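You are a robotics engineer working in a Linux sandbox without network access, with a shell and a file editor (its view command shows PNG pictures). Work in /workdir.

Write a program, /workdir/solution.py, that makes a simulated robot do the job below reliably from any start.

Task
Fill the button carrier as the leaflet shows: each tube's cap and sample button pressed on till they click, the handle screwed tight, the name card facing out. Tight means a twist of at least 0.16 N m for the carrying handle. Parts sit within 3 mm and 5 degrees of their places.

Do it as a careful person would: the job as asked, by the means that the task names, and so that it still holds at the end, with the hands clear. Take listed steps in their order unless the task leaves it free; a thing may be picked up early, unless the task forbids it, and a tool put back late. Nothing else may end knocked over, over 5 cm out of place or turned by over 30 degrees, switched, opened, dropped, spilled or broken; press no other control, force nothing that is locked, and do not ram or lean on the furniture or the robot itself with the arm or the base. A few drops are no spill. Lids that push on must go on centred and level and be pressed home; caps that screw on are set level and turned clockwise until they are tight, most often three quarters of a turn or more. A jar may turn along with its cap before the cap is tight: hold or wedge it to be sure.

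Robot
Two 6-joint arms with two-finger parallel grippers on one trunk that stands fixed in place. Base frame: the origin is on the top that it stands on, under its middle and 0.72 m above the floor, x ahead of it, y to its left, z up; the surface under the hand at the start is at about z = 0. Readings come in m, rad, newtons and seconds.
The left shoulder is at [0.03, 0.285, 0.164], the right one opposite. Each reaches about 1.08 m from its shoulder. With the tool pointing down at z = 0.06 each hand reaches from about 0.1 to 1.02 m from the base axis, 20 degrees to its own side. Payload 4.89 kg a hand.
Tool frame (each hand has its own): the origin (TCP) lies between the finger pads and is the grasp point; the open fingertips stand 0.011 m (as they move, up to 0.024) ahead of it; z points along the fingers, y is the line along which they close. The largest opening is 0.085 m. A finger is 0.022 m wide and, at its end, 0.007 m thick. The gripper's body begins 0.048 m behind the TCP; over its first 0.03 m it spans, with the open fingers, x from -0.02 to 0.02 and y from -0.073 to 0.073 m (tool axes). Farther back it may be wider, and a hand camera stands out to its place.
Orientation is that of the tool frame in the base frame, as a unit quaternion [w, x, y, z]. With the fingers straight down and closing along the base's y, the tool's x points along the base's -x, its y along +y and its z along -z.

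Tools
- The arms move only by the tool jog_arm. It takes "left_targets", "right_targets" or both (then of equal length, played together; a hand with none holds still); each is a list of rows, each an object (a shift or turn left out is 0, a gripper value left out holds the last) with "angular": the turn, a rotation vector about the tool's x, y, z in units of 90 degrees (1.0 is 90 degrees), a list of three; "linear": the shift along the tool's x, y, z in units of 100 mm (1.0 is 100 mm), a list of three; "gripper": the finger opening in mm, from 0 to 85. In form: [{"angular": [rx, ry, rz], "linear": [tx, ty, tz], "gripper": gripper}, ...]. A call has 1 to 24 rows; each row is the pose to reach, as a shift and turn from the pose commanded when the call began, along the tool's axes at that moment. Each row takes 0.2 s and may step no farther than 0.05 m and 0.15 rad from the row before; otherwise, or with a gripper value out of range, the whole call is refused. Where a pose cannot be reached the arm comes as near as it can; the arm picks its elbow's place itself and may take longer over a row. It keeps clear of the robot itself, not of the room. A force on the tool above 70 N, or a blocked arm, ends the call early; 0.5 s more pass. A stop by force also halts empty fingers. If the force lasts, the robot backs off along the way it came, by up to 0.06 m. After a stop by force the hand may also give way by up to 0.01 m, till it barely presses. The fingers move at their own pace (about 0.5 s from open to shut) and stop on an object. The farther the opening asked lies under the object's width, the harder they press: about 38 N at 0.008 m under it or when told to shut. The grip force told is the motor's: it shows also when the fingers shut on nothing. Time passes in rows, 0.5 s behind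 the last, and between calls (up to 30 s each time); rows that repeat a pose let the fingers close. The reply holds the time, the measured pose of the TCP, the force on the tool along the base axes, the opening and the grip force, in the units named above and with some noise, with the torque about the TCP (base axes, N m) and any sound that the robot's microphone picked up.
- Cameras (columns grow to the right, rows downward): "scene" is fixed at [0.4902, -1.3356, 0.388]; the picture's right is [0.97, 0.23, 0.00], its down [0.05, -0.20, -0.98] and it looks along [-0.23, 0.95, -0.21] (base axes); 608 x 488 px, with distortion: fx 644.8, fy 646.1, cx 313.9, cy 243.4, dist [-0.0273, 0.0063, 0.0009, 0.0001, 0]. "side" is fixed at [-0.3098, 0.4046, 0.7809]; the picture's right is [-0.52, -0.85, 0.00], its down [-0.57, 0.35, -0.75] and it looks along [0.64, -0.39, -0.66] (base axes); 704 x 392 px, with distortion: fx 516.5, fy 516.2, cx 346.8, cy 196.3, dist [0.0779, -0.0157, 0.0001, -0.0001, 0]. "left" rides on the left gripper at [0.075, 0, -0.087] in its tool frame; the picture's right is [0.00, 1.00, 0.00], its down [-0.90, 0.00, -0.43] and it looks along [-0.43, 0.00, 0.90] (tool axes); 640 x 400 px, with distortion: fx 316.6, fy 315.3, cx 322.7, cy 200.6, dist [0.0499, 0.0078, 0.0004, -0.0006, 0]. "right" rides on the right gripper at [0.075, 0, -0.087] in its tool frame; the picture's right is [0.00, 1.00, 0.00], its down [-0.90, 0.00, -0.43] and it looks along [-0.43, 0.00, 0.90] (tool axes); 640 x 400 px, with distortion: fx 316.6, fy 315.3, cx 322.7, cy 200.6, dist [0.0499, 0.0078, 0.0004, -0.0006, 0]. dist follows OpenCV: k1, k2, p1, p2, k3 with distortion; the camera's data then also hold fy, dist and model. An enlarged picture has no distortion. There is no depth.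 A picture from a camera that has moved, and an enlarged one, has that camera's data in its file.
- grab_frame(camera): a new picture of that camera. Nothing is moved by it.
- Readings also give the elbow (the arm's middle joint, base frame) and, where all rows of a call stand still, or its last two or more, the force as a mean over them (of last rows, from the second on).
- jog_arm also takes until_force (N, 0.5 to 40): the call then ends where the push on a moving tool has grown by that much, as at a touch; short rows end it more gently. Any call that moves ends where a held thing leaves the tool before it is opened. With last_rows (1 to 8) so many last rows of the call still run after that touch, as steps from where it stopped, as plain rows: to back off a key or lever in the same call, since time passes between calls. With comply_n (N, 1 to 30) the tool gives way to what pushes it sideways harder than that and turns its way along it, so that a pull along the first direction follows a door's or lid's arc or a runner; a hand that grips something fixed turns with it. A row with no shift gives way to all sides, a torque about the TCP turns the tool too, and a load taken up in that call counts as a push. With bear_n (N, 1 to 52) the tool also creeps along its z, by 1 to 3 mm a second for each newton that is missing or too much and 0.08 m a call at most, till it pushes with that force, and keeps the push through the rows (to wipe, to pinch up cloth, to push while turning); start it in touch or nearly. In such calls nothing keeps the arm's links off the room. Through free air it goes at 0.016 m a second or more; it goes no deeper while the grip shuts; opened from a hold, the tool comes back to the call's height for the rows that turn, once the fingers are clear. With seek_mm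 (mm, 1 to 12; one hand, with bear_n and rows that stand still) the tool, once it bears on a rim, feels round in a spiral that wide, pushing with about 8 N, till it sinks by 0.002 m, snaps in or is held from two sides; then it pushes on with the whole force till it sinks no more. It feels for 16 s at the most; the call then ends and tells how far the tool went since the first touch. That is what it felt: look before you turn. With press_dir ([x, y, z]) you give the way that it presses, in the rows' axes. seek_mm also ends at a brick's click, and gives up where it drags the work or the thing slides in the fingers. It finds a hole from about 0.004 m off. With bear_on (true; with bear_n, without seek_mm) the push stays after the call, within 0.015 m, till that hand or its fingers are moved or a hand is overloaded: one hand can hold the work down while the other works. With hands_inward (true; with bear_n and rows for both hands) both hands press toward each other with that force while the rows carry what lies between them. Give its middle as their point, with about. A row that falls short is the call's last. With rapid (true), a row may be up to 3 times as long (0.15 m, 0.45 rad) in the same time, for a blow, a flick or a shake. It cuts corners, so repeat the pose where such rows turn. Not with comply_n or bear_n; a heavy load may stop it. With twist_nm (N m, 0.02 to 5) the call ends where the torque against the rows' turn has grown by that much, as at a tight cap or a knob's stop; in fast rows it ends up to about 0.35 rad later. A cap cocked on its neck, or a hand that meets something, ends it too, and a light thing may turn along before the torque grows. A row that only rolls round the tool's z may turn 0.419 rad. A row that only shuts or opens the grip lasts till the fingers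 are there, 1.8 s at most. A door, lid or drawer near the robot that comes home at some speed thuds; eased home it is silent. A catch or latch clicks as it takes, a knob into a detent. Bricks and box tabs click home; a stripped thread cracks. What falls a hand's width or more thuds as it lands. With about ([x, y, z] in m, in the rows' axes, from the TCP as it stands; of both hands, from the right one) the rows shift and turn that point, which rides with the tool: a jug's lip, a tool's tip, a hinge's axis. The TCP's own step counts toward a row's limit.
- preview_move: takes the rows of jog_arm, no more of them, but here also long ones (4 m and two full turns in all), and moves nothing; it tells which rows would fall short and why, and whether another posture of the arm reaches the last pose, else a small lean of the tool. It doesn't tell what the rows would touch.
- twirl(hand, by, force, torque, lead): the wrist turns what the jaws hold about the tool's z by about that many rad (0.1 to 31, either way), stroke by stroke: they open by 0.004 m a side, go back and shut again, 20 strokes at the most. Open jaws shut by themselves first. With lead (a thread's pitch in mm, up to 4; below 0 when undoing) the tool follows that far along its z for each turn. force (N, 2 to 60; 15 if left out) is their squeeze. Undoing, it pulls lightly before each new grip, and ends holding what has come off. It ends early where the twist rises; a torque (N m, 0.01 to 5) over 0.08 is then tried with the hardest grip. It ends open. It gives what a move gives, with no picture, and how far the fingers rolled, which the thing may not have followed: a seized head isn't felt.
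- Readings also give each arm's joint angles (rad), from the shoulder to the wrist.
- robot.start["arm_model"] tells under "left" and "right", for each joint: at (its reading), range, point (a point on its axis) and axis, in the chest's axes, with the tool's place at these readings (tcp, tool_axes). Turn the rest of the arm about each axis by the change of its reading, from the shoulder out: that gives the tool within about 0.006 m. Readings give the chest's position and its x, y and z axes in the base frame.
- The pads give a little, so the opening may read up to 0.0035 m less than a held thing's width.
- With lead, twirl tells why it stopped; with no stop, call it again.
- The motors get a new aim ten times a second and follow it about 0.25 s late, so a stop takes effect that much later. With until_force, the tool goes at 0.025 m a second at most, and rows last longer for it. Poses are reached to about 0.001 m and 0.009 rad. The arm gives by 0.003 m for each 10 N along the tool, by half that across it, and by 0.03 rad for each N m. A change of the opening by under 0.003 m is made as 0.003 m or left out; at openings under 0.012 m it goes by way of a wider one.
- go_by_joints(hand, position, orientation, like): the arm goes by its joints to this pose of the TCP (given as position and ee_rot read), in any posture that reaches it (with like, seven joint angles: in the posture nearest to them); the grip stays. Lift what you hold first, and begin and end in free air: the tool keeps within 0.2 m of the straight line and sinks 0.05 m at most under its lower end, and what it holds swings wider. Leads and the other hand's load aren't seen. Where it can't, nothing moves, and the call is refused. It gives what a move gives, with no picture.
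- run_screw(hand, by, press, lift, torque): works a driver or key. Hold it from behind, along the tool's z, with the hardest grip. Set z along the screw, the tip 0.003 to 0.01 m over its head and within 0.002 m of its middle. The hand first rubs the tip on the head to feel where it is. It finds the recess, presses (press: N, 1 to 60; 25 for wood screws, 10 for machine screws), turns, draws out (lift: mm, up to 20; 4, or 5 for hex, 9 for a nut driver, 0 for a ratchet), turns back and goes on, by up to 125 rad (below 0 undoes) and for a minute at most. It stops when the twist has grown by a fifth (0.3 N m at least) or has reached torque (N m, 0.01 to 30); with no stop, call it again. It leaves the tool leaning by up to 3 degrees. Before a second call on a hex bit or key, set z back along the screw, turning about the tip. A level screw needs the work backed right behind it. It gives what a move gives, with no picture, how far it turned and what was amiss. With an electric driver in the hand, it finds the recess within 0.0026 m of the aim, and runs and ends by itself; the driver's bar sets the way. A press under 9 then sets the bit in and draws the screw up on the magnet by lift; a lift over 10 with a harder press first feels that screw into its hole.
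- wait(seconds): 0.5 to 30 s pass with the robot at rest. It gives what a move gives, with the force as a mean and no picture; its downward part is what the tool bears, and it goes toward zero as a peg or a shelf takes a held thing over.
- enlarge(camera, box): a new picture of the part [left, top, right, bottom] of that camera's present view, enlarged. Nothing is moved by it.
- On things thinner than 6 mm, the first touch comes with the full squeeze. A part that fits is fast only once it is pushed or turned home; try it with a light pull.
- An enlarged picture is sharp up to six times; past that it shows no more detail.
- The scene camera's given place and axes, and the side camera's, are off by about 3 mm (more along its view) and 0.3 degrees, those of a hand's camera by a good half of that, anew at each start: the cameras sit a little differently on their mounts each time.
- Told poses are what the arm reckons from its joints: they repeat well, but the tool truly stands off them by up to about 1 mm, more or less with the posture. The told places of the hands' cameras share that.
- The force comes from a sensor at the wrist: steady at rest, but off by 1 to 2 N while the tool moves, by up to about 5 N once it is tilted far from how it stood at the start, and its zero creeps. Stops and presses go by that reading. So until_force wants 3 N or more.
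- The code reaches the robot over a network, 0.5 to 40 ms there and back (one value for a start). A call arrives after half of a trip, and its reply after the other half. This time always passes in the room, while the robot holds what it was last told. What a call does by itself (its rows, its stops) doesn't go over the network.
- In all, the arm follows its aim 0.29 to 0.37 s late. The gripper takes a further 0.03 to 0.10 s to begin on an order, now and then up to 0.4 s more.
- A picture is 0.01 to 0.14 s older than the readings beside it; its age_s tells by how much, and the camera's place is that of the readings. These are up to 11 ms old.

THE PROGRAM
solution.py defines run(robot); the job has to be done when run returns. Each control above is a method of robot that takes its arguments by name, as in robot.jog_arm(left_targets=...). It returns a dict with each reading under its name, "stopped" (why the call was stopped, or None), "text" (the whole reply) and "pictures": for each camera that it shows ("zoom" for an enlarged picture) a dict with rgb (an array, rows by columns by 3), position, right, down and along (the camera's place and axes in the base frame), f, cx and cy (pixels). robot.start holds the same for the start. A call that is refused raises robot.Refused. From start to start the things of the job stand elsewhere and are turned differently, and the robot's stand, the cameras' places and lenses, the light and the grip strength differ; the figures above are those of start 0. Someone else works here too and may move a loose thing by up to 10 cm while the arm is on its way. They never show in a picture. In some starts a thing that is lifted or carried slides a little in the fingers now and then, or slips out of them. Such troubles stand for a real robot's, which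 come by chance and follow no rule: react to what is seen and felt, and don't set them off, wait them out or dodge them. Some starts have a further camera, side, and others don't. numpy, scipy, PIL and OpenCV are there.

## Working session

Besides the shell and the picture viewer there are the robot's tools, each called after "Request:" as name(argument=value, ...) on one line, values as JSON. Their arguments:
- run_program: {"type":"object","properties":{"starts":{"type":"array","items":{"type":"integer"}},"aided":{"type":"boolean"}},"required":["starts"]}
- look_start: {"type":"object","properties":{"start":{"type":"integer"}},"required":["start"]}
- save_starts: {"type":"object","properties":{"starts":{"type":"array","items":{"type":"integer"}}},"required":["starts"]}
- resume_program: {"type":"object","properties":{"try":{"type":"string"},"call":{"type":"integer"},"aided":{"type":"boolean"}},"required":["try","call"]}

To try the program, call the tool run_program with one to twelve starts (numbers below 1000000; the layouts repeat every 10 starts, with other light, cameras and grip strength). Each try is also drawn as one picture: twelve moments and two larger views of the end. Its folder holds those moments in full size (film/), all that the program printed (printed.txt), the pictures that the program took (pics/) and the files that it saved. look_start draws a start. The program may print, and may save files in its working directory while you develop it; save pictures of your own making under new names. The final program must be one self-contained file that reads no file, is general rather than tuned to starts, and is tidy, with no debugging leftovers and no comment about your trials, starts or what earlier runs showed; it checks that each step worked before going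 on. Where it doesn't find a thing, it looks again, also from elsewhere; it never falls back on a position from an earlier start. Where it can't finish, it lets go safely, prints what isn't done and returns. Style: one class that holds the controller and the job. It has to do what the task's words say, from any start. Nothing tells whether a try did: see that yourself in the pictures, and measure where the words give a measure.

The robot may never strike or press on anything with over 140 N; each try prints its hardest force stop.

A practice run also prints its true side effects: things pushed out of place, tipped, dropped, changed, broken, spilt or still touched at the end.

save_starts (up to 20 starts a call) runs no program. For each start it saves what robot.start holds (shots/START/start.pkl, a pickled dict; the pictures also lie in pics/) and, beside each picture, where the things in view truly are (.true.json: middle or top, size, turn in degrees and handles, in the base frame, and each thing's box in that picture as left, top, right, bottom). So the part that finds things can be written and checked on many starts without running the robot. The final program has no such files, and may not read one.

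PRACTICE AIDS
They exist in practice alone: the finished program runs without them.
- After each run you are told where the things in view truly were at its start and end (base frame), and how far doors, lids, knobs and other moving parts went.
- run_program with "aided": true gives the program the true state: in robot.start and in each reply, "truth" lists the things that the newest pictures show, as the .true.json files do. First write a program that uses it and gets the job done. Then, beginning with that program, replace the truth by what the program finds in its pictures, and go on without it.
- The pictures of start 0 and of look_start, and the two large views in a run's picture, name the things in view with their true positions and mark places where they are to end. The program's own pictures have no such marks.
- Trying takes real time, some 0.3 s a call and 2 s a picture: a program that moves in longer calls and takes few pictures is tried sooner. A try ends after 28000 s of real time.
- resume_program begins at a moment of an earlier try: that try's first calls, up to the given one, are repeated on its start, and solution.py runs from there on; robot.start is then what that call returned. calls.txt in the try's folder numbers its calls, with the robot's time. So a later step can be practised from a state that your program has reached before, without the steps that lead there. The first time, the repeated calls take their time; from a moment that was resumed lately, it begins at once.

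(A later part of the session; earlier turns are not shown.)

```bash
cd /workdir; cat src/40_parts.py src/50_motion.py
```

```text
# ---------------------------------------------------------------- holding the parts

HOLDER = np.array([-0.083, 0.0, 0.0])
# A part's width, the opening that takes it, the opening that lets it go, how deep under its top it is gripped, how far the
# fingertips reach past that point, the height of its top in the carrier, and that height while its place is looked at.
HOLD = {
    "tube": SimpleNamespace(width=0.029, open=0.045, loose=0.045, depth=0.016, inset=0.016, seated=0.103, hover=0.15),
    "cap": SimpleNamespace(width=0.037, open=0.053, loose=0.053, depth=0.0085, inset=0.0075, seated=0.11, hover=0.175),
    "button": SimpleNamespace(width=0.023, open=0.039, loose=0.039, depth=0.003, inset=0.0065, seated=0.1172, hover=0.18),
    "handle": SimpleNamespace(width=0.032, open=0.048, loose=0.048, depth=0.011, inset=0.013, seated=0.17, hover=0.215),
    "card": SimpleNamespace(width=0.002, open=0.013, loose=0.006, depth=0.007, inset=0.006, seated=0.059, hover=0.1)}
# For a fallen part: how deep under its top it can be gripped, how far the fingers may reach under that point,
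# and the tilts in degrees at which it can be put down, the most useful first.
FALLEN = {"tube": SimpleNamespace(depths=(0.016, 0.048, 0.08), reaches=(0.01,), rests=(0, 90)),
          "cap": SimpleNamespace(depths=(0.0095,), reaches=(0.008, 0.014), rests=(0, 90, 180)),
          "button": SimpleNamespace(depths=(0.0038,), reaches=(0.003, 0.007), rests=(30, 60, 70, 90, 180)),
          "handle": SimpleNamespace(depths=(0.012,), reaches=(0.01,), rests=(90,)),
          "card": SimpleNamespace(depths=(), reaches=(), rests=(0,))}
LIFT, SQUEEZE, RACK_TOP = 0.05, 0.007, 0.018
LEVELS = np.array([-0.026, -0.016, -0.008, 0, 0.01, 0.02, 0.032, 0.046, 0.062, 0.08, 0.1, 0.115, 0.13, 0.17])
YAWS = [turn(Z, yaw) for yaw in np.radians(np.arange(0, 360, 15))]


def part_solids(kind, top, axes):
    if kind == "card":
        return [solid(top - CARD_HALF[2] * axes[:, 2], CARD_HALF, axes=axes)]
    shape = ROUND[kind]
    pieces = [(shape.radius, 0.024), (0.0075, shape.height)] if kind == "handle" else [(shape.radius, shape.height)]
    return [solid(top - length / 2 * axes[:, 2], (0, 0, length / 2), radius, axes=axes) for radius, length in pieces]


def stand_solids(kind, top, axes):
    """What a part stands in at the start."""
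    if kind == "card":
        return [solid(at(top, 0.011), (0.006, 0.046, 0.011), axes=axes),
                solid(at(top + PLATE_AT * axes[:, 1], 0), (*PLATE_HALF, PLATE_TOP), axes=axes)]
    return {"tube": [solid(at(top, 0), (0.033, 0.033, RACK_TOP), axes=axes)], "cap": [], "handle": [upright(top, 0.018, 0.035)],
            "button": [solid(at(top, 0), (0.023, 0.018, 0.008), axes=axes), upright(top, 0.007, 0.018)]}[kind]


def part_balls(kind):
    """A part as balls (x, y, z, radius) from the middle of its top."""
    ring = [axes[:2, 0] for axes in YAWS[::3]]
    return np.array({
        "tube": [(0, 0, -d, 0.0145) for d in np.linspace(0.012, 0.08, 7)] + [(*(0.0095 * v), -0.09, 0.005) for v in ring],
        "cap": [(*(0.0135 * v), -d, 0.005) for v in ring for d in (0.005, 0.014)],
        "button": [(*(0.0085 * v), -0.003, 0.003) for v in ring] + [(0, 0, -0.009, 0.004)],
        "handle": [(0, 0, -0.012, 0.017)] + [(0, 0, -d, 0.0075) for d in np.linspace(0.03, 0.134, 10)],
        "card": [(0, y, -d, 0.002) for y in np.linspace(-0.04, 0.04, 8) for d in (0.002, 0.025, 0.048)]}[kind])


def grasps(kind):
    """Ways to hold a part that let it be set in its place, the best first.

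    Each has a cost, the TCP and the tool's axes from the middle of the part's top, and the way up.
    """
    hold, ways = HOLD[kind], []
    if kind == "card":
        # The card is held near an end, so that the gripper's knuckles pass between two caps.
        choices = [(yaw, tilt, (0.034 * end - 0.0008 * tilt * np.sign(yaw)) * Y, hold.inset)
                   for yaw, tilt, end in itertools.product((90, -90), (0, 3, -3, 6, -6, 9, -9, 12, -12), (1, -1))]
        choices = [choice for choice in choices if norm(choice[2]) < 0.04]
    else:
        choices = [(0, tilt, back * np.sign(tilt) * X, hold.inset) for tilt in (0, 12, -12, 24, -24, 36, -36, 45, -45)
                   for back in ((0, 0.005) if kind == "cap" and tilt else (0,))]
        choices += [(0, tilt, 0 * X, 0.006) for tilt in (46, -46, 55, -55) if kind == "handle"]
    for yaw, tilt, aside, inset in choices:
        axes = pointing_down(*np.radians([yaw, tilt]))
        raised = 0.008 * abs(axes[2, 0]) * (kind in ("cap", "button"))
        tcp = aside + (raised - hold.depth) * Z - (tip_of(hold.width) - inset) * axes[:, 2]
        cost = abs(tilt) / 30 + (kind != "card") * (0.3 * (tilt < 0) + 80 * norm(aside))
        ways.append(SimpleNamespace(cost=cost, tcp=tcp, axes=axes, up=-axes[:, 2] if kind == "cap" else Z))
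    return sorted(ways, key=lambda way: way.cost)


def makeshift_grasps(part):
    """Ways to take a fallen round part as it lies, with the lowest edge of the fingers under the point that they grip."""
    ways, balls = [], gripper_balls(HOLD[part.kind].open)
    for axes, tilt, depth, reach in itertools.product((part.axes, part.axes @ YAWS[12]), np.radians(np.arange(-60, 61, 15)),
                                                      FALLEN[part.kind].depths, FALLEN[part.kind].reaches):
        tool = pointing_down(np.arctan2(-axes[0, 1], axes[1, 1]), tilt)
        tcp = tool @ [0.011 * np.clip(tilt / 0.4, -1, 1), 0, -tip_of(HOLD[part.kind].width)] - reach * Z - depth * axes[:, 2]
        if np.all(distance_to(tcp + balls[:, :3] @ tool.T, part_solids(part.kind, 0 * Z, axes)) > balls[:, 3] + 0.003):
            ways.append(SimpleNamespace(cost=0.5 * abs(tilt) + 0.005 / reach + 5 * depth, tcp=tcp @ axes, axes=axes.T @ tool, up=Z))
    return sorted(ways, key=lambda way: way.cost)


def tool_for(grasp, top, axes):
    """The pose of the tool when a part that is held so has this pose."""
    return top + axes @ grasp.tcp, axes @ grasp.axes


TIGHT = 0.16
COLOURED = ("tube", "cap", "button")
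# For setting a part in: from how far over its place it goes slowly, the force that ends its way, how near it then is,
# and at how many of the spots round its place it is tried.
ENTRY = {"tube": (0.028, 12, 0.014, 9), "cap": (0.018, 6, 0.0035, 9), "button": (0.012, 5, 0.005, 9),
         "handle": (0.02, 6, 0.009, 25), "card": (0.018, 3, 0.006, 9)}
TRIES = sorted(grid_on(np.zeros(3), 2, 1).reshape(-1, 3) * [0.002, 0.0016, 0], key=norm)
# Where each kind of thing is looked for at first: the middle and the half sizes of an area.
ZONES = {"tube": (np.array([0.3, 0.28, 0]), 0.28), "cap": (np.array([0.17, -0.28, 0]), (0.19, 0.25)),
         "button": (np.array([0.25, -0.3, 0]), (0.15, 0.28)), "handle": (np.array([0.1, 0.2, 0]), 0.25),
         "card": (np.array([0.1, 0.28, 0]), 0.2), "carrier": (np.array([0.2, 0, 0]), 0.15), "leaflet": (np.array([0.36, -0.33, 0]), 0.2)}
# Where the hands' cameras stand for the first look round, and the tools' tilt there in degrees.
POSTS = {"right": [((0.3, -0.25, 0.48), 18), ((0.2, 0.0, 0.5), 35), ((0.26, -0.36, 0.48), 20)],
         "left": [((0.54, 0.26, 0.45), 50), ((0.33, 0.2, 0.46), 25)]}
# The part of the table on which a fallen thing is looked for, and the places that are looked at for it.
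TABLE = solid((0.2, 0, 0), (0.42, 0.65, 0.01))
LOOKOUTS = [np.array([x, y, 0]) for x, y in ((0.25, 0), (0.3, 0.3), (0.22, -0.28), (0.02, -0.18), (0.02, 0.2), (0.48, 0.05), (0.3, -0.5))]


# ---------------------------------------------------------------- the controller and the job

class CarrierJob:
    def __init__(self, robot):
        self.robot = robot
        self.state = robot.start
        self.random = np.random.default_rng(0)
        self.things = {}
        self.parts = {(kind, colour): SimpleNamespace(kind=kind, colour=colour, name=f"{colour or ''} {kind}".strip(), top=None,
                                                      axes=np.eye(3), home=None, face=-1, not_at=[], doubted=False,
                                                      fallen=False, placed=False, done=False)
                      for kind in HOLD for colour in (COLOURS if kind in COLOURED else [None])}
        self.carrier = None
        self.layout = None
        self.clicked = False
        self.wall = 0.58
        self.floor = 0.17
        self.held = {hand: None for hand in HANDS}
        self.barred = {hand: [] for hand in HANDS}
        self.gains = {hand: np.ones(3) for hand in HANDS}
        self.correction = {hand: np.zeros(6) for hand in HANDS}
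        self.cameras = {}
        for hand in HANDS:
            view, (tcp, axes) = make_view(robot.start["pictures"][hand]), self.pose(hand)
            view.eye, view.axes = (view.eye - tcp) @ axes, axes.T @ view.axes
            self.cameras[hand] = view

    # -- readings

    def call(self, control, **arguments):
        reply = getattr(self.robot, control)(**arguments)
        if "left_position" in reply:
            self.state = reply
        self.clicked |= any(sound in str(reply.get("heard")) for sound in ("snap", "click"))
        return reply

    def pose(self, hand):
        w, x, y, z = self.state[hand + "_ee_rot"]
        return np.array(self.state[hand + "_position"]), Rotation.from_quat([x, y, z, w]).as_matrix()

    def joints(self, hand):
        return np.delete(self.state[hand + "_joint angles"], 2)

    def width(self, hand):
        return self.state[hand + "_grip_width"]

    def force(self, hand):
        return np.array(self.state[hand + "_ft_force"])

    # -- keeping clear

    def obstacles(self, ignore=()):
        return [s for name, solids in self.things.items() if name not in ignore for s in solids]

    def shoulder_room(self, hand, swings):
        """The least room that the shoulder has on its way from here to each of these angles."""
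        now = self.joints(hand)[0]
        steps = now + np.arange(-120, 121) * 0.04
        centres, radii = link_balls(forward(hand, np.c_[steps, np.zeros((len(steps), 5))])[2][1:2], 0.02)
        room = (distance_to(centres, self.obstacles(["leaflet"])) - radii).min(1) - 0.002
        room = np.where(room >= room[120] - 0.001, np.maximum(room, 0.001), room)
        return np.interp(swings, steps, np.r_[np.minimum.accumulate(room[120::-1])[:0:-1], np.minimum.accumulate(room[120:])])

    def spare(self, hand, q, width=None, loaded=True, ignore=(), others=None):
        """For rows of joint angles: the room left beyond the least that has to be kept.

        There is a row of results for each posture of the other arm in others, if that is given.
        """
        q = np.atleast_2d(q)
        postures = [self.joints(OTHER[hand])] if others is None else others
        result = np.full((len(postures), len(q)), -1.0)
        good = joints_allowed(np.nan_to_num(q, nan=9))
        if good.any():
            tcp, axes, links = forward(hand, q[good])
            load = self.held[hand].balls if loaded and self.held[hand] else np.empty((0, 4))
            balls = np.vstack([load, gripper_balls(self.width(hand) if width is None else width)])
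            tool = tcp[:, None] + balls[:, :3] @ axes.transpose(0, 2, 1)
            arm, arm_radii = link_balls(links[2:])
            wrist, wrist_radii = link_balls(links[5:])
            body, radii = np.concatenate([tool, arm], 1), np.r_[balls[:, 3], arm_radii + 0.002]
            front, front_radii = np.concatenate([tool, wrist], 1), np.r_[balls[:, 3], wrist_radii]
            gaps = [distance_to(body, self.obstacles(ignore)) - radii - 0.002,
                    distance_to(body, POST) - radii - 0.006 * (np.arange(len(radii)) >= len(load)),
                    distance_to(front, FEET) - front_radii,
                    self.wall - body[..., 1] - radii - 0.012,
                    4 * (front[..., 2] - front_radii - self.floor),
                    link_distance(tool, links[4]) - balls[:, 3] - 0.03]
            gaps += [link_distance(front, link) - front_radii - keep for link, keep in zip(links, (0.03, 0.038, 0.037))]
            gaps += [np.abs(q[good] - posture) @ LEVER[:, None] - 0.05 for posture in self.barred[hand]]
            own, keep = np.min([g.min(1) for g in gaps], 0), np.where(np.arange(len(radii)) < len(balls), 0.016, 0.026)
            for row, posture in zip(result, postures):
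                row[good] = np.minimum(own, (distance_to(body, arm_solids(OTHER[hand], posture)) - radii - keep).min(1))
            result[:, good] = np.where(self.shoulder_room(hand, q[good, 0]) > 0, result[:, good], -1)
        return result[0] if others is None else result

    def route(self, hand, goal, keep):
        """Joint angles from here to goal with clear straight stretches between them, or None."""
        ends = np.array([self.joints(hand), goal])
        at_ends = self.spare(hand, ends)
        if at_ends[1] < 0:
            return None

        def clear(a, b):
            q = np.linspace(a, b, int(np.abs(b - a) @ LEVER / 0.015) + 2)
            away = np.abs(q[:, None] - ends) @ LEVER
            return np.all(self.spare(hand, q) >= np.minimum(keep, (at_ends - 0.001 + 0.05 * away).min(1)))

        if clear(*ends):
            return ends
        tcp, axes, _ = forward(hand, ends)
        outward = unit((tcp - FOOT * MIRROR[hand]) * [1, 1, 0])
        near = np.vstack([inverse(hand, tcp + up * Z + out * outward - back * axes[:, :, 2], axes)
                          for up in (0.0, 0.05, 0.1, 0.2) for out, back in ((0, 0), (0.05, 0), (0.12, 0), (0, 0.06))])
        loose = self.random.uniform([ends[:, 0].min() - 0.5, -0.8, 0.6, 0, 0, 0], [ends[:, 0].max() + 0.5, 0.6, 2.3, 0, 0, 0], (300, 6))
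        mix = ends[0] + self.random.random((len(loose), 1)) * (ends[1] - ends[0])
        loose[:, 3] = loose[:, 1] + loose[:, 2] - (mix[:, 1] + mix[:, 2] - mix[:, 3])
        loose[:, 4:] = mix[:, 4:]
        near, loose = near[self.spare(hand, near) > keep / 2], loose[self.spare(hand, loose) > keep + 0.01]
        nodes = np.vstack([ends, near, loose[:40]])
        cost = norm((nodes[:, None] - nodes) * LEVER, axis=-1) + 0.05
        checked = set()
        for _ in range(200):
            length, before = dijkstra(cost, indices=0, return_predecessors=True)
            if not np.isfinite(length[1]):
                return None
            path = [1]
            while path[0] != 0:
                path.insert(0, before[path[0]])
            for a, b in zip(path, path[1:]):
                if (a, b) not in checked and not clear(nodes[a], nodes[b]):
                    cost[a, b] = cost[b, a] = 0
                    break
                checked.add((a, b))
            else:
                return nodes[path]
        return None

    def low_way(self, hand, goal, up):
        """Poses that lift the held part just clear and bring it to goal low over bare table, where a fall does least harm."""
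        now, (tcp, tool), load, cell = self.joints(hand), self.pose(hand), self.held[hand].balls, 0.012
        rises = tcp + np.arange(0.006, LIFT, 0.002)[:, None] * up
        start, end = rises[np.argmax(self.spare(hand, inverse(hand, rises, tool)) > 0.004)], forward(hand, goal)[0][0]
        length, ahead = norm((end - start)[:2]), unit((end - start) * [1, 1, 0] + 1e-6 * X)
        angle = np.abs(goal - now).sum() + 1e-6
        count = int(max(length / cell, angle / 0.25)) + 1
        steps = np.arange(-7, count + 8)
        share = np.clip(steps / count, 0, 1)
        heights = np.sort(np.r_[start[2] + LEVELS, end[2]])
        points = (at(start, 0) + (share * length + (steps - share * count) * cell)[:, None, None, None] * ahead
                  + cell * np.arange(-10, 11)[:, None, None] * np.cross(Z, ahead) + heights[:, None] * Z)
        axes = forward(hand, now + share[:, None] * (goal - now))[1]
        room = np.array([self.spare(hand, inverse(hand, layer.reshape(-1, 3), a)).reshape(layer.shape[:2]) for layer, a in zip(points, axes)])
        first, last = (7, 10, np.searchsorted(heights, start[2])), (7 + count, 10, np.searchsorted(heights, end[2]))
        keep = np.minimum(0.005, np.min([max(room[c], 0) - 0.001 + 0.1 * norm(points - points[c], axis=-1) for c in (first, last)], 0))
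        fall = points[..., 2] + (load[:, :3] @ axes[:, 2].T - load[:, 3:]).min(0)[:, None, None]
        crowd = np.exp(-distance_to(points[:, :, :1] * [1, 1, 0], self.obstacles() + POST + FEET) / 0.03)
        risk = 1 + 50 * fall * (1 + 2 * crowd) + 1500 * np.maximum(0.015 - room, 0)
        cells = cheapest_way(points, np.where((room > keep) & (fall > 0.004), risk, np.inf), first, last)
        if cells is None:
            return None
        turned = np.r_[0, np.cumsum(Rotation.from_matrix(axes[1:] @ axes[:-1].transpose(0, 2, 1)).magnitude() + 1e-9)]
        rows = paced(np.vstack([np.r_[tcp, 0], np.c_[points[cells], turned[cells[0]]]]))
        axes = forward(hand, now + np.interp(rows[:, 3], turned, share)[:, None] * (goal - now))[1]
        return list(zip(rows[:, :3], axes))

    def parking(self, hand):
        """Where this arm is and where else it can wait."""
        return np.vstack([self.joints(hand), PARKED[self.spare(hand, PARKED, others=[PARKED[1]])[0] > 0.015]])

    # -- moving

    def jog(self, hand, poses, opening=None, **options):
        """One jog through poses given in the base frame; False if it is stopped or falls short."""
        tcp, axes = self.pose(hand)
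        rows = [{"linear": (10 * (p - tcp) @ axes).tolist(),
                 "angular": (Rotation.from_matrix(axes.T @ r).as_rotvec() * 2 / np.pi).tolist()} for p, r in poses]
        if opening is not None:
            rows = [dict(row, gripper=1000 * opening) for row in rows]
        reply = self.call("jog_arm", **{hand + "_targets": rows}, **options)
        if "out of reach" in reply["text"] and norm(self.pose(hand)[0] - poses[-1][0]) > 0.002:
            nearest = np.argmin([norm(p - self.pose(hand)[0]) for p, _ in poses])
            self.barred[hand] += [q for q in inverse(hand, *poses[min(nearest + 2, len(poses) - 1)]) if np.isfinite(q).all()]
            return False
        return not reply["stopped"]

    def follow(self, hand, poses, opening=None, **options):
        return all(self.jog(hand, poses[first:first + 22], opening, **options) for first in range(0, len(poses), 22))

    def slide(self, hand, goal, goal_axes=None, step=0.025, **options):
        """A straight move of the tool."""
        tcp, axes = self.pose(hand)
        spin = np.zeros(3) if goal_axes is None else Rotation.from_matrix(goal_axes @ axes.T).as_rotvec()
        count = int(1.5 * max(norm(goal - tcp) / step, norm(spin) / 0.12)) + 1
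        poses = [(tcp + t * (goal - tcp), turn(spin, t) @ axes) for t in eased(count)]
        return self.follow(hand, poses + poses[-1:], **options)

    def set_fingers(self, hand, opening):
        self.call("jog_arm", **{hand + "_targets": [{"gripper": 1000 * opening}] * 2})
        return self.width(hand)

    def travel(self, hand, path, opening=None):
        """Moves along a route."""
        rows = []
        for a, b in zip(path, path[1:]):
            tcp, axes, _ = forward(hand, np.linspace(a, b, 21))
            spin = Rotation.from_matrix(axes[1:] @ axes[:-1].transpose(0, 2, 1)).magnitude()
            count = int(30 * max(norm(np.diff(tcp, axis=0), axis=1).max() / 0.042, spin.max() / 0.125)) + 1
            rows += [a + t * (b - a) for t in eased(count)] + [b]
        tcp, axes, _ = forward(hand, np.array(rows))
        return self.follow(hand, list(zip(tcp, axes)), opening) and norm(self.pose(hand)[0] - tcp[-1]) < 0.01

    def go(self, hand, goal):
        for keep in (0.015, 0.004):
            path = self.route(hand, goal, keep)
            if path is not None:
                return self.travel(hand, path)
        return False

    def make_way(self, hand, q, **model):
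        """Moves the other arm aside, if need be, so that this one has room in all these postures."""
        other = OTHER[hand]
        places = self.parking(other)
        room = np.minimum(self.spare(hand, q, others=places, **model).min(1), 0.05)
        gap = [(distance_to(link_balls(forward(hand, q)[2][4:])[0], arm_solids(other, place))).min() for place in places]
        merit = room + 0.1 * np.minimum(gap, 0.22) - 0.002 * np.abs(places - places[0]) @ LEVER
        for i in np.argsort(-merit):
            if room[i] < 0:
                break
            if i == 0 or self.go(other, places[i]):
                return True
        return False

    # -- looking

    def snap(self, hand, box=None):
        if box is None:
            picture = self.call("grab_frame", camera=hand)["pictures"][hand]
        else:
            picture = self.call("enlarge", camera=hand, box=box)["pictures"]["zoom"]
        return corrected(make_view(picture, self.gains[hand]), self.correction[hand])

    def snap_at(self, hand, point, radius):
        """An enlarged picture of what lies within radius of the point."""
        tcp, axes = self.pose(hand)
        camera, point = self.cameras[hand], (point - tcp) @ axes
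        size = np.array(camera.rgb.shape[1::-1])
        depth = (point - camera.eye) @ camera.axes[:, 2]
        half = size / size[1] * np.clip(camera.lens[0, 0] * radius / depth, size[1] / 10, size[1] / 2)
        middle = np.clip(project(camera, point), half, size - half)
        return self.snap(hand, [int(round(v)) for v in np.r_[middle - half, middle + half]])

    def look_at(self, hand, target, distance, facing=-Z, spread=0.03, ignore=(), within=2.0):
        """Brings the hand's camera to where nothing hides the target; False if there is no such place."""
        axes = np.array([pointing_down(yaw, tilt) for yaw in np.radians(np.arange(0, 360, 15))
                         for tilt in np.radians(np.arange(-25, 60, 10))])
        sight = axes @ SIGHT
        eyes = target - distance * sight
        q = inverse(hand, eyes - axes @ CAMERA_AT, axes)
        spare = self.spare(hand, q)
        cost = 2 * norm(sight - facing, axis=1) + 0.5 * norm((q - self.joints(hand)) * LEVER, axis=1) + 10 * np.maximum(0.04 - spare, 0)
        corners = target + spread * np.array([X, -X, Y, -Y])
        lines = eyes[:, None, None] + np.linspace(0.05, 0.9, 20)[:, None, None] * (corners - eyes[:, None, None])
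        cost += 1.5 * (distance_to(lines, self.obstacles(ignore)).min(1) <= 0).mean(1)
        tried = 0
        for i in sorted(np.flatnonzero((spare > 0.012) & (norm(sight - facing, axis=1) < within)), key=lambda i: cost[i]):
            blinds = arm_solids(hand, q[i])[:7] + arm_solids(OTHER[hand], self.joints(OTHER[hand])) + POST
            if distance_to(lines[i], blinds).min() > 0.001:
                if self.go(hand, q[i]):
                    return True
                tried += 1
                if tried == 3:
                    break
        return False

    def stand_at(self, hand, eye, yaw, tilt):
        """Brings the hand's camera to this place; the angles are the tool's, in degrees."""
        axes = pointing_down(*np.radians([yaw, tilt]))
        q = inverse(hand, eye - axes @ CAMERA_AT, axes)[0]
        return self.spare(hand, q)[0] > 0.005 and self.go(hand, q)

    def calibrate(self, hand, shots):
        """Finds how the camera sits on its mount from pictures of the open fingers, given with the tool's poses."""
        def scene(shift):
            return [(corrected(view, np.r_[shift, 0, 0, 0]), finger_outline(*pose, 0.085)) for view, pose in shots]

        shift, share = fit_outlines(scene, np.zeros(3), black_edge, (0.005, 0.002, 0.0015))
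        if share > 0.5:
            self.correction[hand][:3] += shift
        return share > 0.5
```

```bash
cd /workdir; sed -n 1,330p src/60_job.py
```

```text
    # -- what is where

    def note(self, part, top, axes=np.eye(3)):
        part.top, part.axes = top, axes
        self.things[part.name] = part_solids(part.kind, top, axes)

    def note_carrier(self, place):
        self.carrier = place
        self.things["carrier"] = [solid(at(place, CARRIER_TOP / 2), np.r_[CARRIER_HALF, CARRIER_TOP / 2], axes=turn(Z, place[2]))]
        for part in self.parts.values():
            if part.placed:
                self.note(part, self.seat(part), turn(Z, place[2]))

    def seat(self, part):
        """Where the top of a part belongs."""
        offset = HOLES[self.layout.index(part.colour)] if part.colour else HOLDER * (part.kind == "card")
        return at(self.carrier, HOLD[part.kind].seated) + turn(Z, self.carrier[2]) @ offset

    def detect(self, part, view, near, half):
        """The pose in which the view shows a part that is still to be fitted, within half of near; or None."""
        if part.kind == "card":
            return find_card(view, near, half)
        tops = find_round(view, part.kind, part.colour, at(near, ROUND[part.kind].top), half)
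        wrong = part.not_at + [p.top for p in self.parts.values() if p.kind != part.kind and p.top is not None]
        tops = [top for top in tops if all(norm((top - other)[:2]) > 0.015 for other in wrong)]
        if part.kind == "tube":
            index = list(COLOURS).index(part.colour)
            votes = [label_votes(view, top) for top in tops]
            tops = [top for top, vote in zip(tops, votes) if vote[index] > max(0.35, np.delete(vote, index).max())]
        return (tops[0], np.eye(3)) if tops else None

    def take_in(self, view, parts):
        """Notes those of the parts that the view shows, and gives the others."""
        missing = []
        for part in parts:
            near, half = ZONES[part.kind] if part.top is None else (part.top, 0.13)
            pose = self.detect(part, view, near, half)
            if pose is None:
                missing.append(part)
            else:
                self.note(part, *pose)
                part.home = pose
        for part in parts:
            if part.home:
                self.note_stand(part)
        return missing

    def note_stand(self, part):
        """Notes a part's piece of what it stands in; a rack or a strip runs toward its nearest fellow."""
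        top, axes = part.home
        ways = [p.home[0] - top for p in self.parts.values() if p.kind == part.kind and p.home and p is not part]
        if ways:
            axes = turn(Z, np.arctan2(*min(ways, key=norm)[1::-1]))
        self.things[part.name + "'s stand"] = stand_solids(part.kind, top, axes)

    def nearest_hands(self, point):
        return sorted(HANDS, key=lambda hand: norm(self.pose(hand)[0] - point) + bool(self.held[hand]))

    def views_of(self, target, distance=0.38):
        """Pictures of a place from one side after another."""
        for facing, hand in itertools.product((-Z - 0.2 * X, -Z + 0.4 * Y, -Z - 0.4 * Y, -Z - 0.6 * X), self.nearest_hands(target)):
            if self.look_at(hand, target, distance, unit(facing)):
                yield self.snap(hand)

    def search(self, part):
        """Looks for a part round where it was last seen, and notes where its fellows are as well."""
        if part.kind == "card":
            return self.search_card(part)
        if not part.fallen:
            fellows = [p for p in self.parts.values()
                       if p.kind == part.kind and p.top is not None and not (p.placed or p.fallen or p is part)]
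            for view in self.views_of(at(ZONES[part.kind][0] if part.top is None else part.top, 0.03)):
                self.take_in(view, fellows)
                if not self.take_in(view, [part]):
                    return
        if part.top is None or not self.locate(part):
            raise RuntimeError(f"the {part.name} is not to be seen")

    def search_card(self, part):
        """Finds the card and its printed side, in its holder if it may have got there, else in its stand."""
        if part.fallen:
            if self.view_card(part, self.seat(part), turn(Z, self.carrier[2]), [-1]) or self.view_card(part, *part.home, (1, -1)):
                return
        for view in self.views_of(at(part.home[0] if part.home else ZONES["card"][0], 0.03)):
            if not self.take_in(view, [part]) and self.view_card(part, *part.home, (1, -1)):
                return
        raise RuntimeError("the card is not to be seen")

    def view_card(self, part, top, axes, sides):
        """Looks at the face of the card near a pose from these sides, and notes it; False if it doesn't show there."""
        middle, pictures = top - 0.02 * Z, 0
        for distance, aside, side in itertools.product((0.25, 0.36), (0, 0.55, -0.55), sides):
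            facing = unit(aside * axes[:, 1] - 0.6 * side * axes[:, 0] - Z)
            for hand in self.nearest_hands(middle):
                if pictures < 3 and self.look_at(hand, middle, distance, facing, ignore=[part.name], within=0.25):
                    view, pictures = self.snap_at(hand, middle, 0.065), pictures + 1
                    pose = fit_card(view, top, axes, (0.0, 0.15, -0.15))
                    if pose is not None:
                        self.note(part, *pose)
                        part.face = printed_side(view, *pose)
                        return True
                    break
        return False

    def close_views(self, part, point):
        """Enlarged pictures of where a part may lie, from three sides if there is room."""
        views, size = [], ROUND[part.kind].height
        for hand, axes in itertools.product(self.nearest_hands(point), YAWS[::8]):
            if len(views) < 3 and self.look_at(hand, point, 0.25 + 0.55 * size, unit(0.65 * axes[:, 0] - Z), 0.015, [part.name]):
                view = self.snap_at(hand, point, 0.05 + 0.7 * size)
                views += [view] * all(norm(view.eye - other.eye) > 0.07 for other in views)
        return views

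    def leads(self, part):
        """Points near which a fallen part may lie: under where it was last, then toward each unexplained patch of its colour."""
        yield at(part.top, 0.05)
        alike = [p.name for p in self.parts.values() if p.colour == part.colour and p is not part]
        known = [s for name in alike + ["leaflet"] + ["carrier"] * (part.kind == "handle") for s in self.things.get(name, [])] + FEET + POST
        known.append(solid(at(self.seat(self.parts["card", None]), 0.012), (0.007, 0.046, 0.012), axes=turn(Z, self.carrier[2])))
        for target in [at(part.top, 0.02)] * 3 + LOOKOUTS:
            for hand in self.nearest_hands(target):
                if self.look_at(hand, target, 0.42, unit(0.5 * turn(Z, 2 * np.pi * self.random.random()) @ X - Z)):
                    points = [ray[7] for ray in stray_rays(self.snap(hand), part)
                              if distance_to(ray, known).min() > 0.002 and distance_to(ray[0], [TABLE]) == 0]
                    yield from sorted(points, key=lambda point: norm(point - part.top))[:2]
                    break

    def raise_hands(self, height):
        for hand in HANDS:
            if self.pose(hand)[0][2] < height:
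                self.slide(hand, at(self.pose(hand)[0], height))

    def locate(self, part):
        """Finds a round part that has fallen, wherever and however it lies; False if it can't."""
        part.fallen, self.floor, tried = True, 0.13 + 0.4 * ROUND[part.kind].height, []
        taken = [s for p in self.parts.values() if p is not part for s in self.things.get(p.name, [])] + self.things["carrier"]
        taken += [upright(self.carrier, 0.09, 0.08)] * (part.kind == "handle")
        nests = [self.seat(part) + 0.003 * Z, part.home[0]]
        try:
            self.raise_hands(self.floor + 0.03)
            for point in self.leads(part):
                if sum(norm((point - other)[:2]) < 0.03 for other in tried) > 1:
                    continue
                tried.append(point)
                views = []
                for least in (0.25, 0.42):
                    views = (self.close_views(part, point) + views)[:3]
                    top, axes, score = fit_fallen(views, part, point, taken, nests) if len(views) > 1 else (point, DOWN, 0)
                    self.located = top, axes, score, len(views)
                    point = top - heart_depth(part.kind) * axes[:, 2]
                    if score < least:
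                        break
                else:
                    balls = part_balls(part.kind)
                    lowest = top[2] + (balls[:, :3] @ axes[2] - balls[:, 3]).min()
                    self.note(part, top - lowest * Z * (lowest < 0.003), axes)
                    return True
            self.things.pop(part.name, None)
            return False
        finally:
            self.floor = 0.0

    def search_carrier(self, first=()):
        near = ZONES["carrier"][0] if self.carrier is None else at(self.carrier, 0)
        for view in itertools.chain(first, self.views_of(near)):
            place = find_carrier(view, near, 0.15)
            if place is not None:
                if self.carrier is not None:
                    place[2] = self.carrier[2] + wrap(2 * (place[2] - self.carrier[2])) / 2
                return self.note_carrier(place)
        raise RuntimeError("the carrier is not to be seen")

    def tour(self, hand, posts):
        """Pictures from several posts, which also serve to calibrate the camera."""
        shots = [(self.snap(hand), self.pose(hand)) for eye, tilt in posts if self.stand_at(hand, np.array(eye), 0, tilt)]
        if not shots or not self.calibrate(hand, shots):
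            raise RuntimeError(f"the {hand} camera doesn't show the fingers where they should be")
        self.gains[hand] = white_balance([view for view, _ in shots])
        for view, _ in shots:
            view.rgb *= self.gains[hand]
        return [corrected(view, self.correction[hand]) for view, _ in shots]

    def read_leaflet(self, views):
        for view in itertools.chain(views, self.views_of(ZONES["leaflet"][0], 0.48)):
            found = find_leaflet(view)
            if found is None:
                continue
            foot, axes = found
            sheet = solid(foot + LEAFLET_HALF[0] * axes[:, 0], LEAFLET_HALF, rounding=0.003, axes=axes)
            behind = solid(at(foot + 2 * LEAFLET_HALF[0] * axes[:, 0], 0.13), (0.015, LEAFLET_HALF[1], 0.13), axes=axes @ turn(Y, np.pi / 2 - LEAFLET_LEAN))
            self.things["leaflet"] = [sheet, behind]
            self.layout = read_plan(view, foot + axes @ PLAN_AT, axes)
            if self.layout is None and self.look_at("right", foot + axes @ PLAN_AT, 0.4):
                self.layout = read_plan(self.snap_at("right", foot + axes @ PLAN_AT, 0.07), foot + axes @ PLAN_AT, axes)
            if self.layout:
                return
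        raise RuntimeError("the leaflet can't be read")

    def survey(self):
        """Finds everything from well above it."""
        self.things["leaflet"] = [solid((0.52, -0.35, 0.12), (0.18, 0.35, 0.15))]
        self.slide("right", at(self.pose("right")[0], 0.36))
        views = self.tour("right", POSTS["right"])
        for kind in ("button", "cap", "handle", "card"):
            missing = [part for part in self.parts.values() if part.kind == kind]
            for view in views:
                missing = self.take_in(view, missing)
        self.read_leaflet(views[::-1])
        self.search_carrier(views)
        if self.parts["handle", None].top is None:
            self.search(self.parts["handle", None])
        views = self.tour("left", POSTS["left"])
        self.wall = max(self.wall, *map(find_wall, views))
        missing = [part for part in self.parts.values() if part.top is None]
        for view in views:
            missing = self.take_in(view, missing)
        for part in missing:
            if part.top is None and part.kind != "card":
                self.search(part)
        self.floor = 0.0

    # -- picking up and carrying

    def goals(self, part):
        """The poses in which a part may be set in its place."""
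        turns = [turn(Z, self.carrier[2] + np.pi * (part.face > 0))] if part.kind == "card" else YAWS
        return [(self.seat(part), axes) for axes in turns]

    def options(self, hand, grasp, poses, rises, width, ignore, least=0.0):
        """For each pose of a part: the arm's joint angles with the tool raised so, and what its lack of room costs."""
        tcp, axes = map(np.array, zip(*(tool_for(grasp, *pose) for pose in poses)))
        q = np.array([inverse(hand, tcp + rise, axes) for rise in rises])
        places = self.parking(OTHER[hand])
        room = self.spare(hand, q.reshape(-1, 6), width, False, ignore, places).reshape(len(places), len(rises), -1).min(1).max(0)
        usable = (room > least) & (np.abs(q[0] - q[-1]).max(1) < 1)
        return q, np.where(usable, 60 * np.maximum(0.012 - room, 0), np.inf)

    def place_options(self, hand, grasp, part):
        hold = HOLD[part.kind]
        poses = self.goals(part)
        rises = np.linspace(0 * Z, (hold.hover - hold.seated) * Z, 4)
        below = [p.name for p in self.parts.values() if p.colour == part.colour and part.colour]
        q, cost = self.options(hand, grasp, poses, rises, hold.loose, [part.name] + below, -0.002 * (part.kind == "card"))
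        return poses, q, cost

    def rest_options(self, hand, grasp, part):
        """The same for putting a part down: a button on the empty rack, whose wood is kind to its pin, others on the bare table."""
        if part.kind == "card":
            return ([part.home], *self.options(hand, grasp, [part.home], (0 * Z, LIFT * Z), HOLD["card"].loose, [part.name, "card's stand"], -0.002))
        if part.kind == "button":
            holes = [p.home[0] for p in self.parts.values() if p.kind == "tube"]
            spots = [at((a + b) / 2, RACK_TOP) for a, b in itertools.combinations(holes, 2) if 0.085 < norm(a - b) < 0.11]
        else:
            points = grid_on(0.28 * X, (0.18, 0.42), 0.03).reshape(-1, 3)
            room = distance_to(points, self.obstacles([part.name]) + POST + FEET)
            spots = points[np.argsort(norm(points - part.top, axis=1) - 6 * np.minimum(room, 0.1))[:4]]
        balls, fingers, poses, ranks = part_balls(part.kind), gripper_balls(HOLD[part.kind].width), [], []
        fingers = fingers[fingers[:, 2] > -0.01]
        for (rank, rest), sign in itertools.product(enumerate(FALLEN[part.kind].rests), (1, -1)):
            lean = turn(Y, sign * np.radians(rest))
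            height = (balls[:, 3] - balls[:, :3] @ lean[2]).max()
            # Where the fingers reach lower than the part, it is let go a little over the surface.
            gap = max((fingers[:, 3] - (grasp.tcp + fingers[:, :3] @ grasp.axes.T) @ lean[2]).max() + 0.001 - height, 0)
            if (lean @ grasp.axes)[2, 2] < -0.3 and (sign > 0 or rest % 180) and gap < 0.008:
                offset = at(-(balls[:, :3] @ lean.T).mean(0), height + gap)
                poses += [(spot + yaw @ offset, yaw @ lean) for spot in spots for yaw in YAWS[::2]]
                ranks += [rank + 100 * gap] * (len(poses) - len(ranks))
        if not poses:
            return [None], np.full((1, 1, 6), np.nan), np.array([np.inf])
        q, cost = self.options(hand, grasp, poses, (0 * Z, LIFT * Z, 0.015 * Z), HOLD[part.kind].loose, [part.name], -0.002)
        return poses, q, cost + 2 * np.array(ranks)

    def best_plan(self, part, ways, targets):
        """Chooses the hand and the grasp that have the most room at both ends of the way; None if none has room."""
        starts = [(part.top, part.axes @ axes) for axes in (YAWS[:1] if part.kind == "card" else YAWS)]
        best = SimpleNamespace(cost=np.inf)
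        for grasp, hand in itertools.product(ways, HANDS):
            if best.cost < grasp.cost + 0.4 and hand == HANDS[0]:
                break
            ups = np.array([axes @ grasp.up if axes[2, 2] > 0.99 else Z for _, axes in starts])
            pick, pick_cost = self.options(hand, grasp, starts, np.linspace(0 * ups, LIFT * ups, 4), HOLD[part.kind].open,
                                           [part.name], -0.002 * (part.kind == "card"))
            pick_cost += [6 * abs(axes[2] @ grasp.axes[:, 1]) for _, axes in starts]
            if np.isfinite(pick_cost).any():
                _, place, place_cost = targets(hand, grasp, part)
                moves = 0.3 * np.abs(pick[-1][:, None] - place[-1]) @ LEVER + 0.15 * (np.abs(pick[-1] - self.joints(hand)) @ LEVER)[:, None]
                cost = np.nan_to_num(grasp.cost + pick_cost[:, None] + place_cost + moves, nan=np.inf, posinf=np.inf)
                i, k = np.unravel_index(cost.argmin(), cost.shape)
                if cost[i, k] < best.cost:
                    best = SimpleNamespace(cost=cost[i, k], hand=hand, grasp=grasp, spin=YAWS[i], up=ups[i], direct=targets == self.place_options,
                                           postures=np.vstack([place[-1, k], pick[:, i]]))
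        return best if best.cost < np.inf else None

    def plan(self, part):
        """How to bring a part to its place or, failing that, to where it lies better."""
        plan = self.best_plan(part, grasps(part.kind), self.place_options) or self.best_plan(part, makeshift_grasps(part), self.rest_options)
        if plan is None:
            raise RuntimeError(f"no hand has room for the {part.name}")
        return plan

    def spot(self, hand, part):
        """The exact pose of a part that is near the hand and near where it was noted; or None."""
        if part.kind == "card":
            # From here the card shows only edge on, so its earlier measure stands unless it has moved.
            pose = fit_card(self.snap_at(hand, part.top, 0.08), part.top, part.axes)
            return (part.top, part.axes) if pose and abs((pose[0] - part.top) @ part.axes[:, 0]) < 0.004 else None
        if part.fallen:
            top = refit_fallen(self.snap_at(hand, part.top - heart_depth(part.kind) * part.axes[:, 2], 0.05), part)
        else:
            view = self.snap_at(hand, part.top, 0.05)
            pose = self.detect(part, view, part.top, 0.025)
            top = pose and fit_round(view, part.kind, pose[0])
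        return None if top is None else (top, part.axes)

    def approach(self, part):
        """Brings a hand over a part, wherever that is by then."""
        for _ in range(5):
            plan = self.plan(part)
            hand, opening = plan.hand, HOLD[part.kind].open
            if abs(self.width(hand) - opening) > 0.003:
                self.set_fingers(hand, opening)
            if not (self.make_way(hand, plan.postures, ignore=[part.name]) and self.go(hand, plan.postures[-1])):
                self.barred[hand].append(plan.postures[-1])
                continue
            expected, pose = part.top, self.spot(hand, part)
            if pose is None:
                self.search(part)
                if norm(part.top - expected) < 0.006 and (part.fallen or part.kind == "card"):
                    return plan
```

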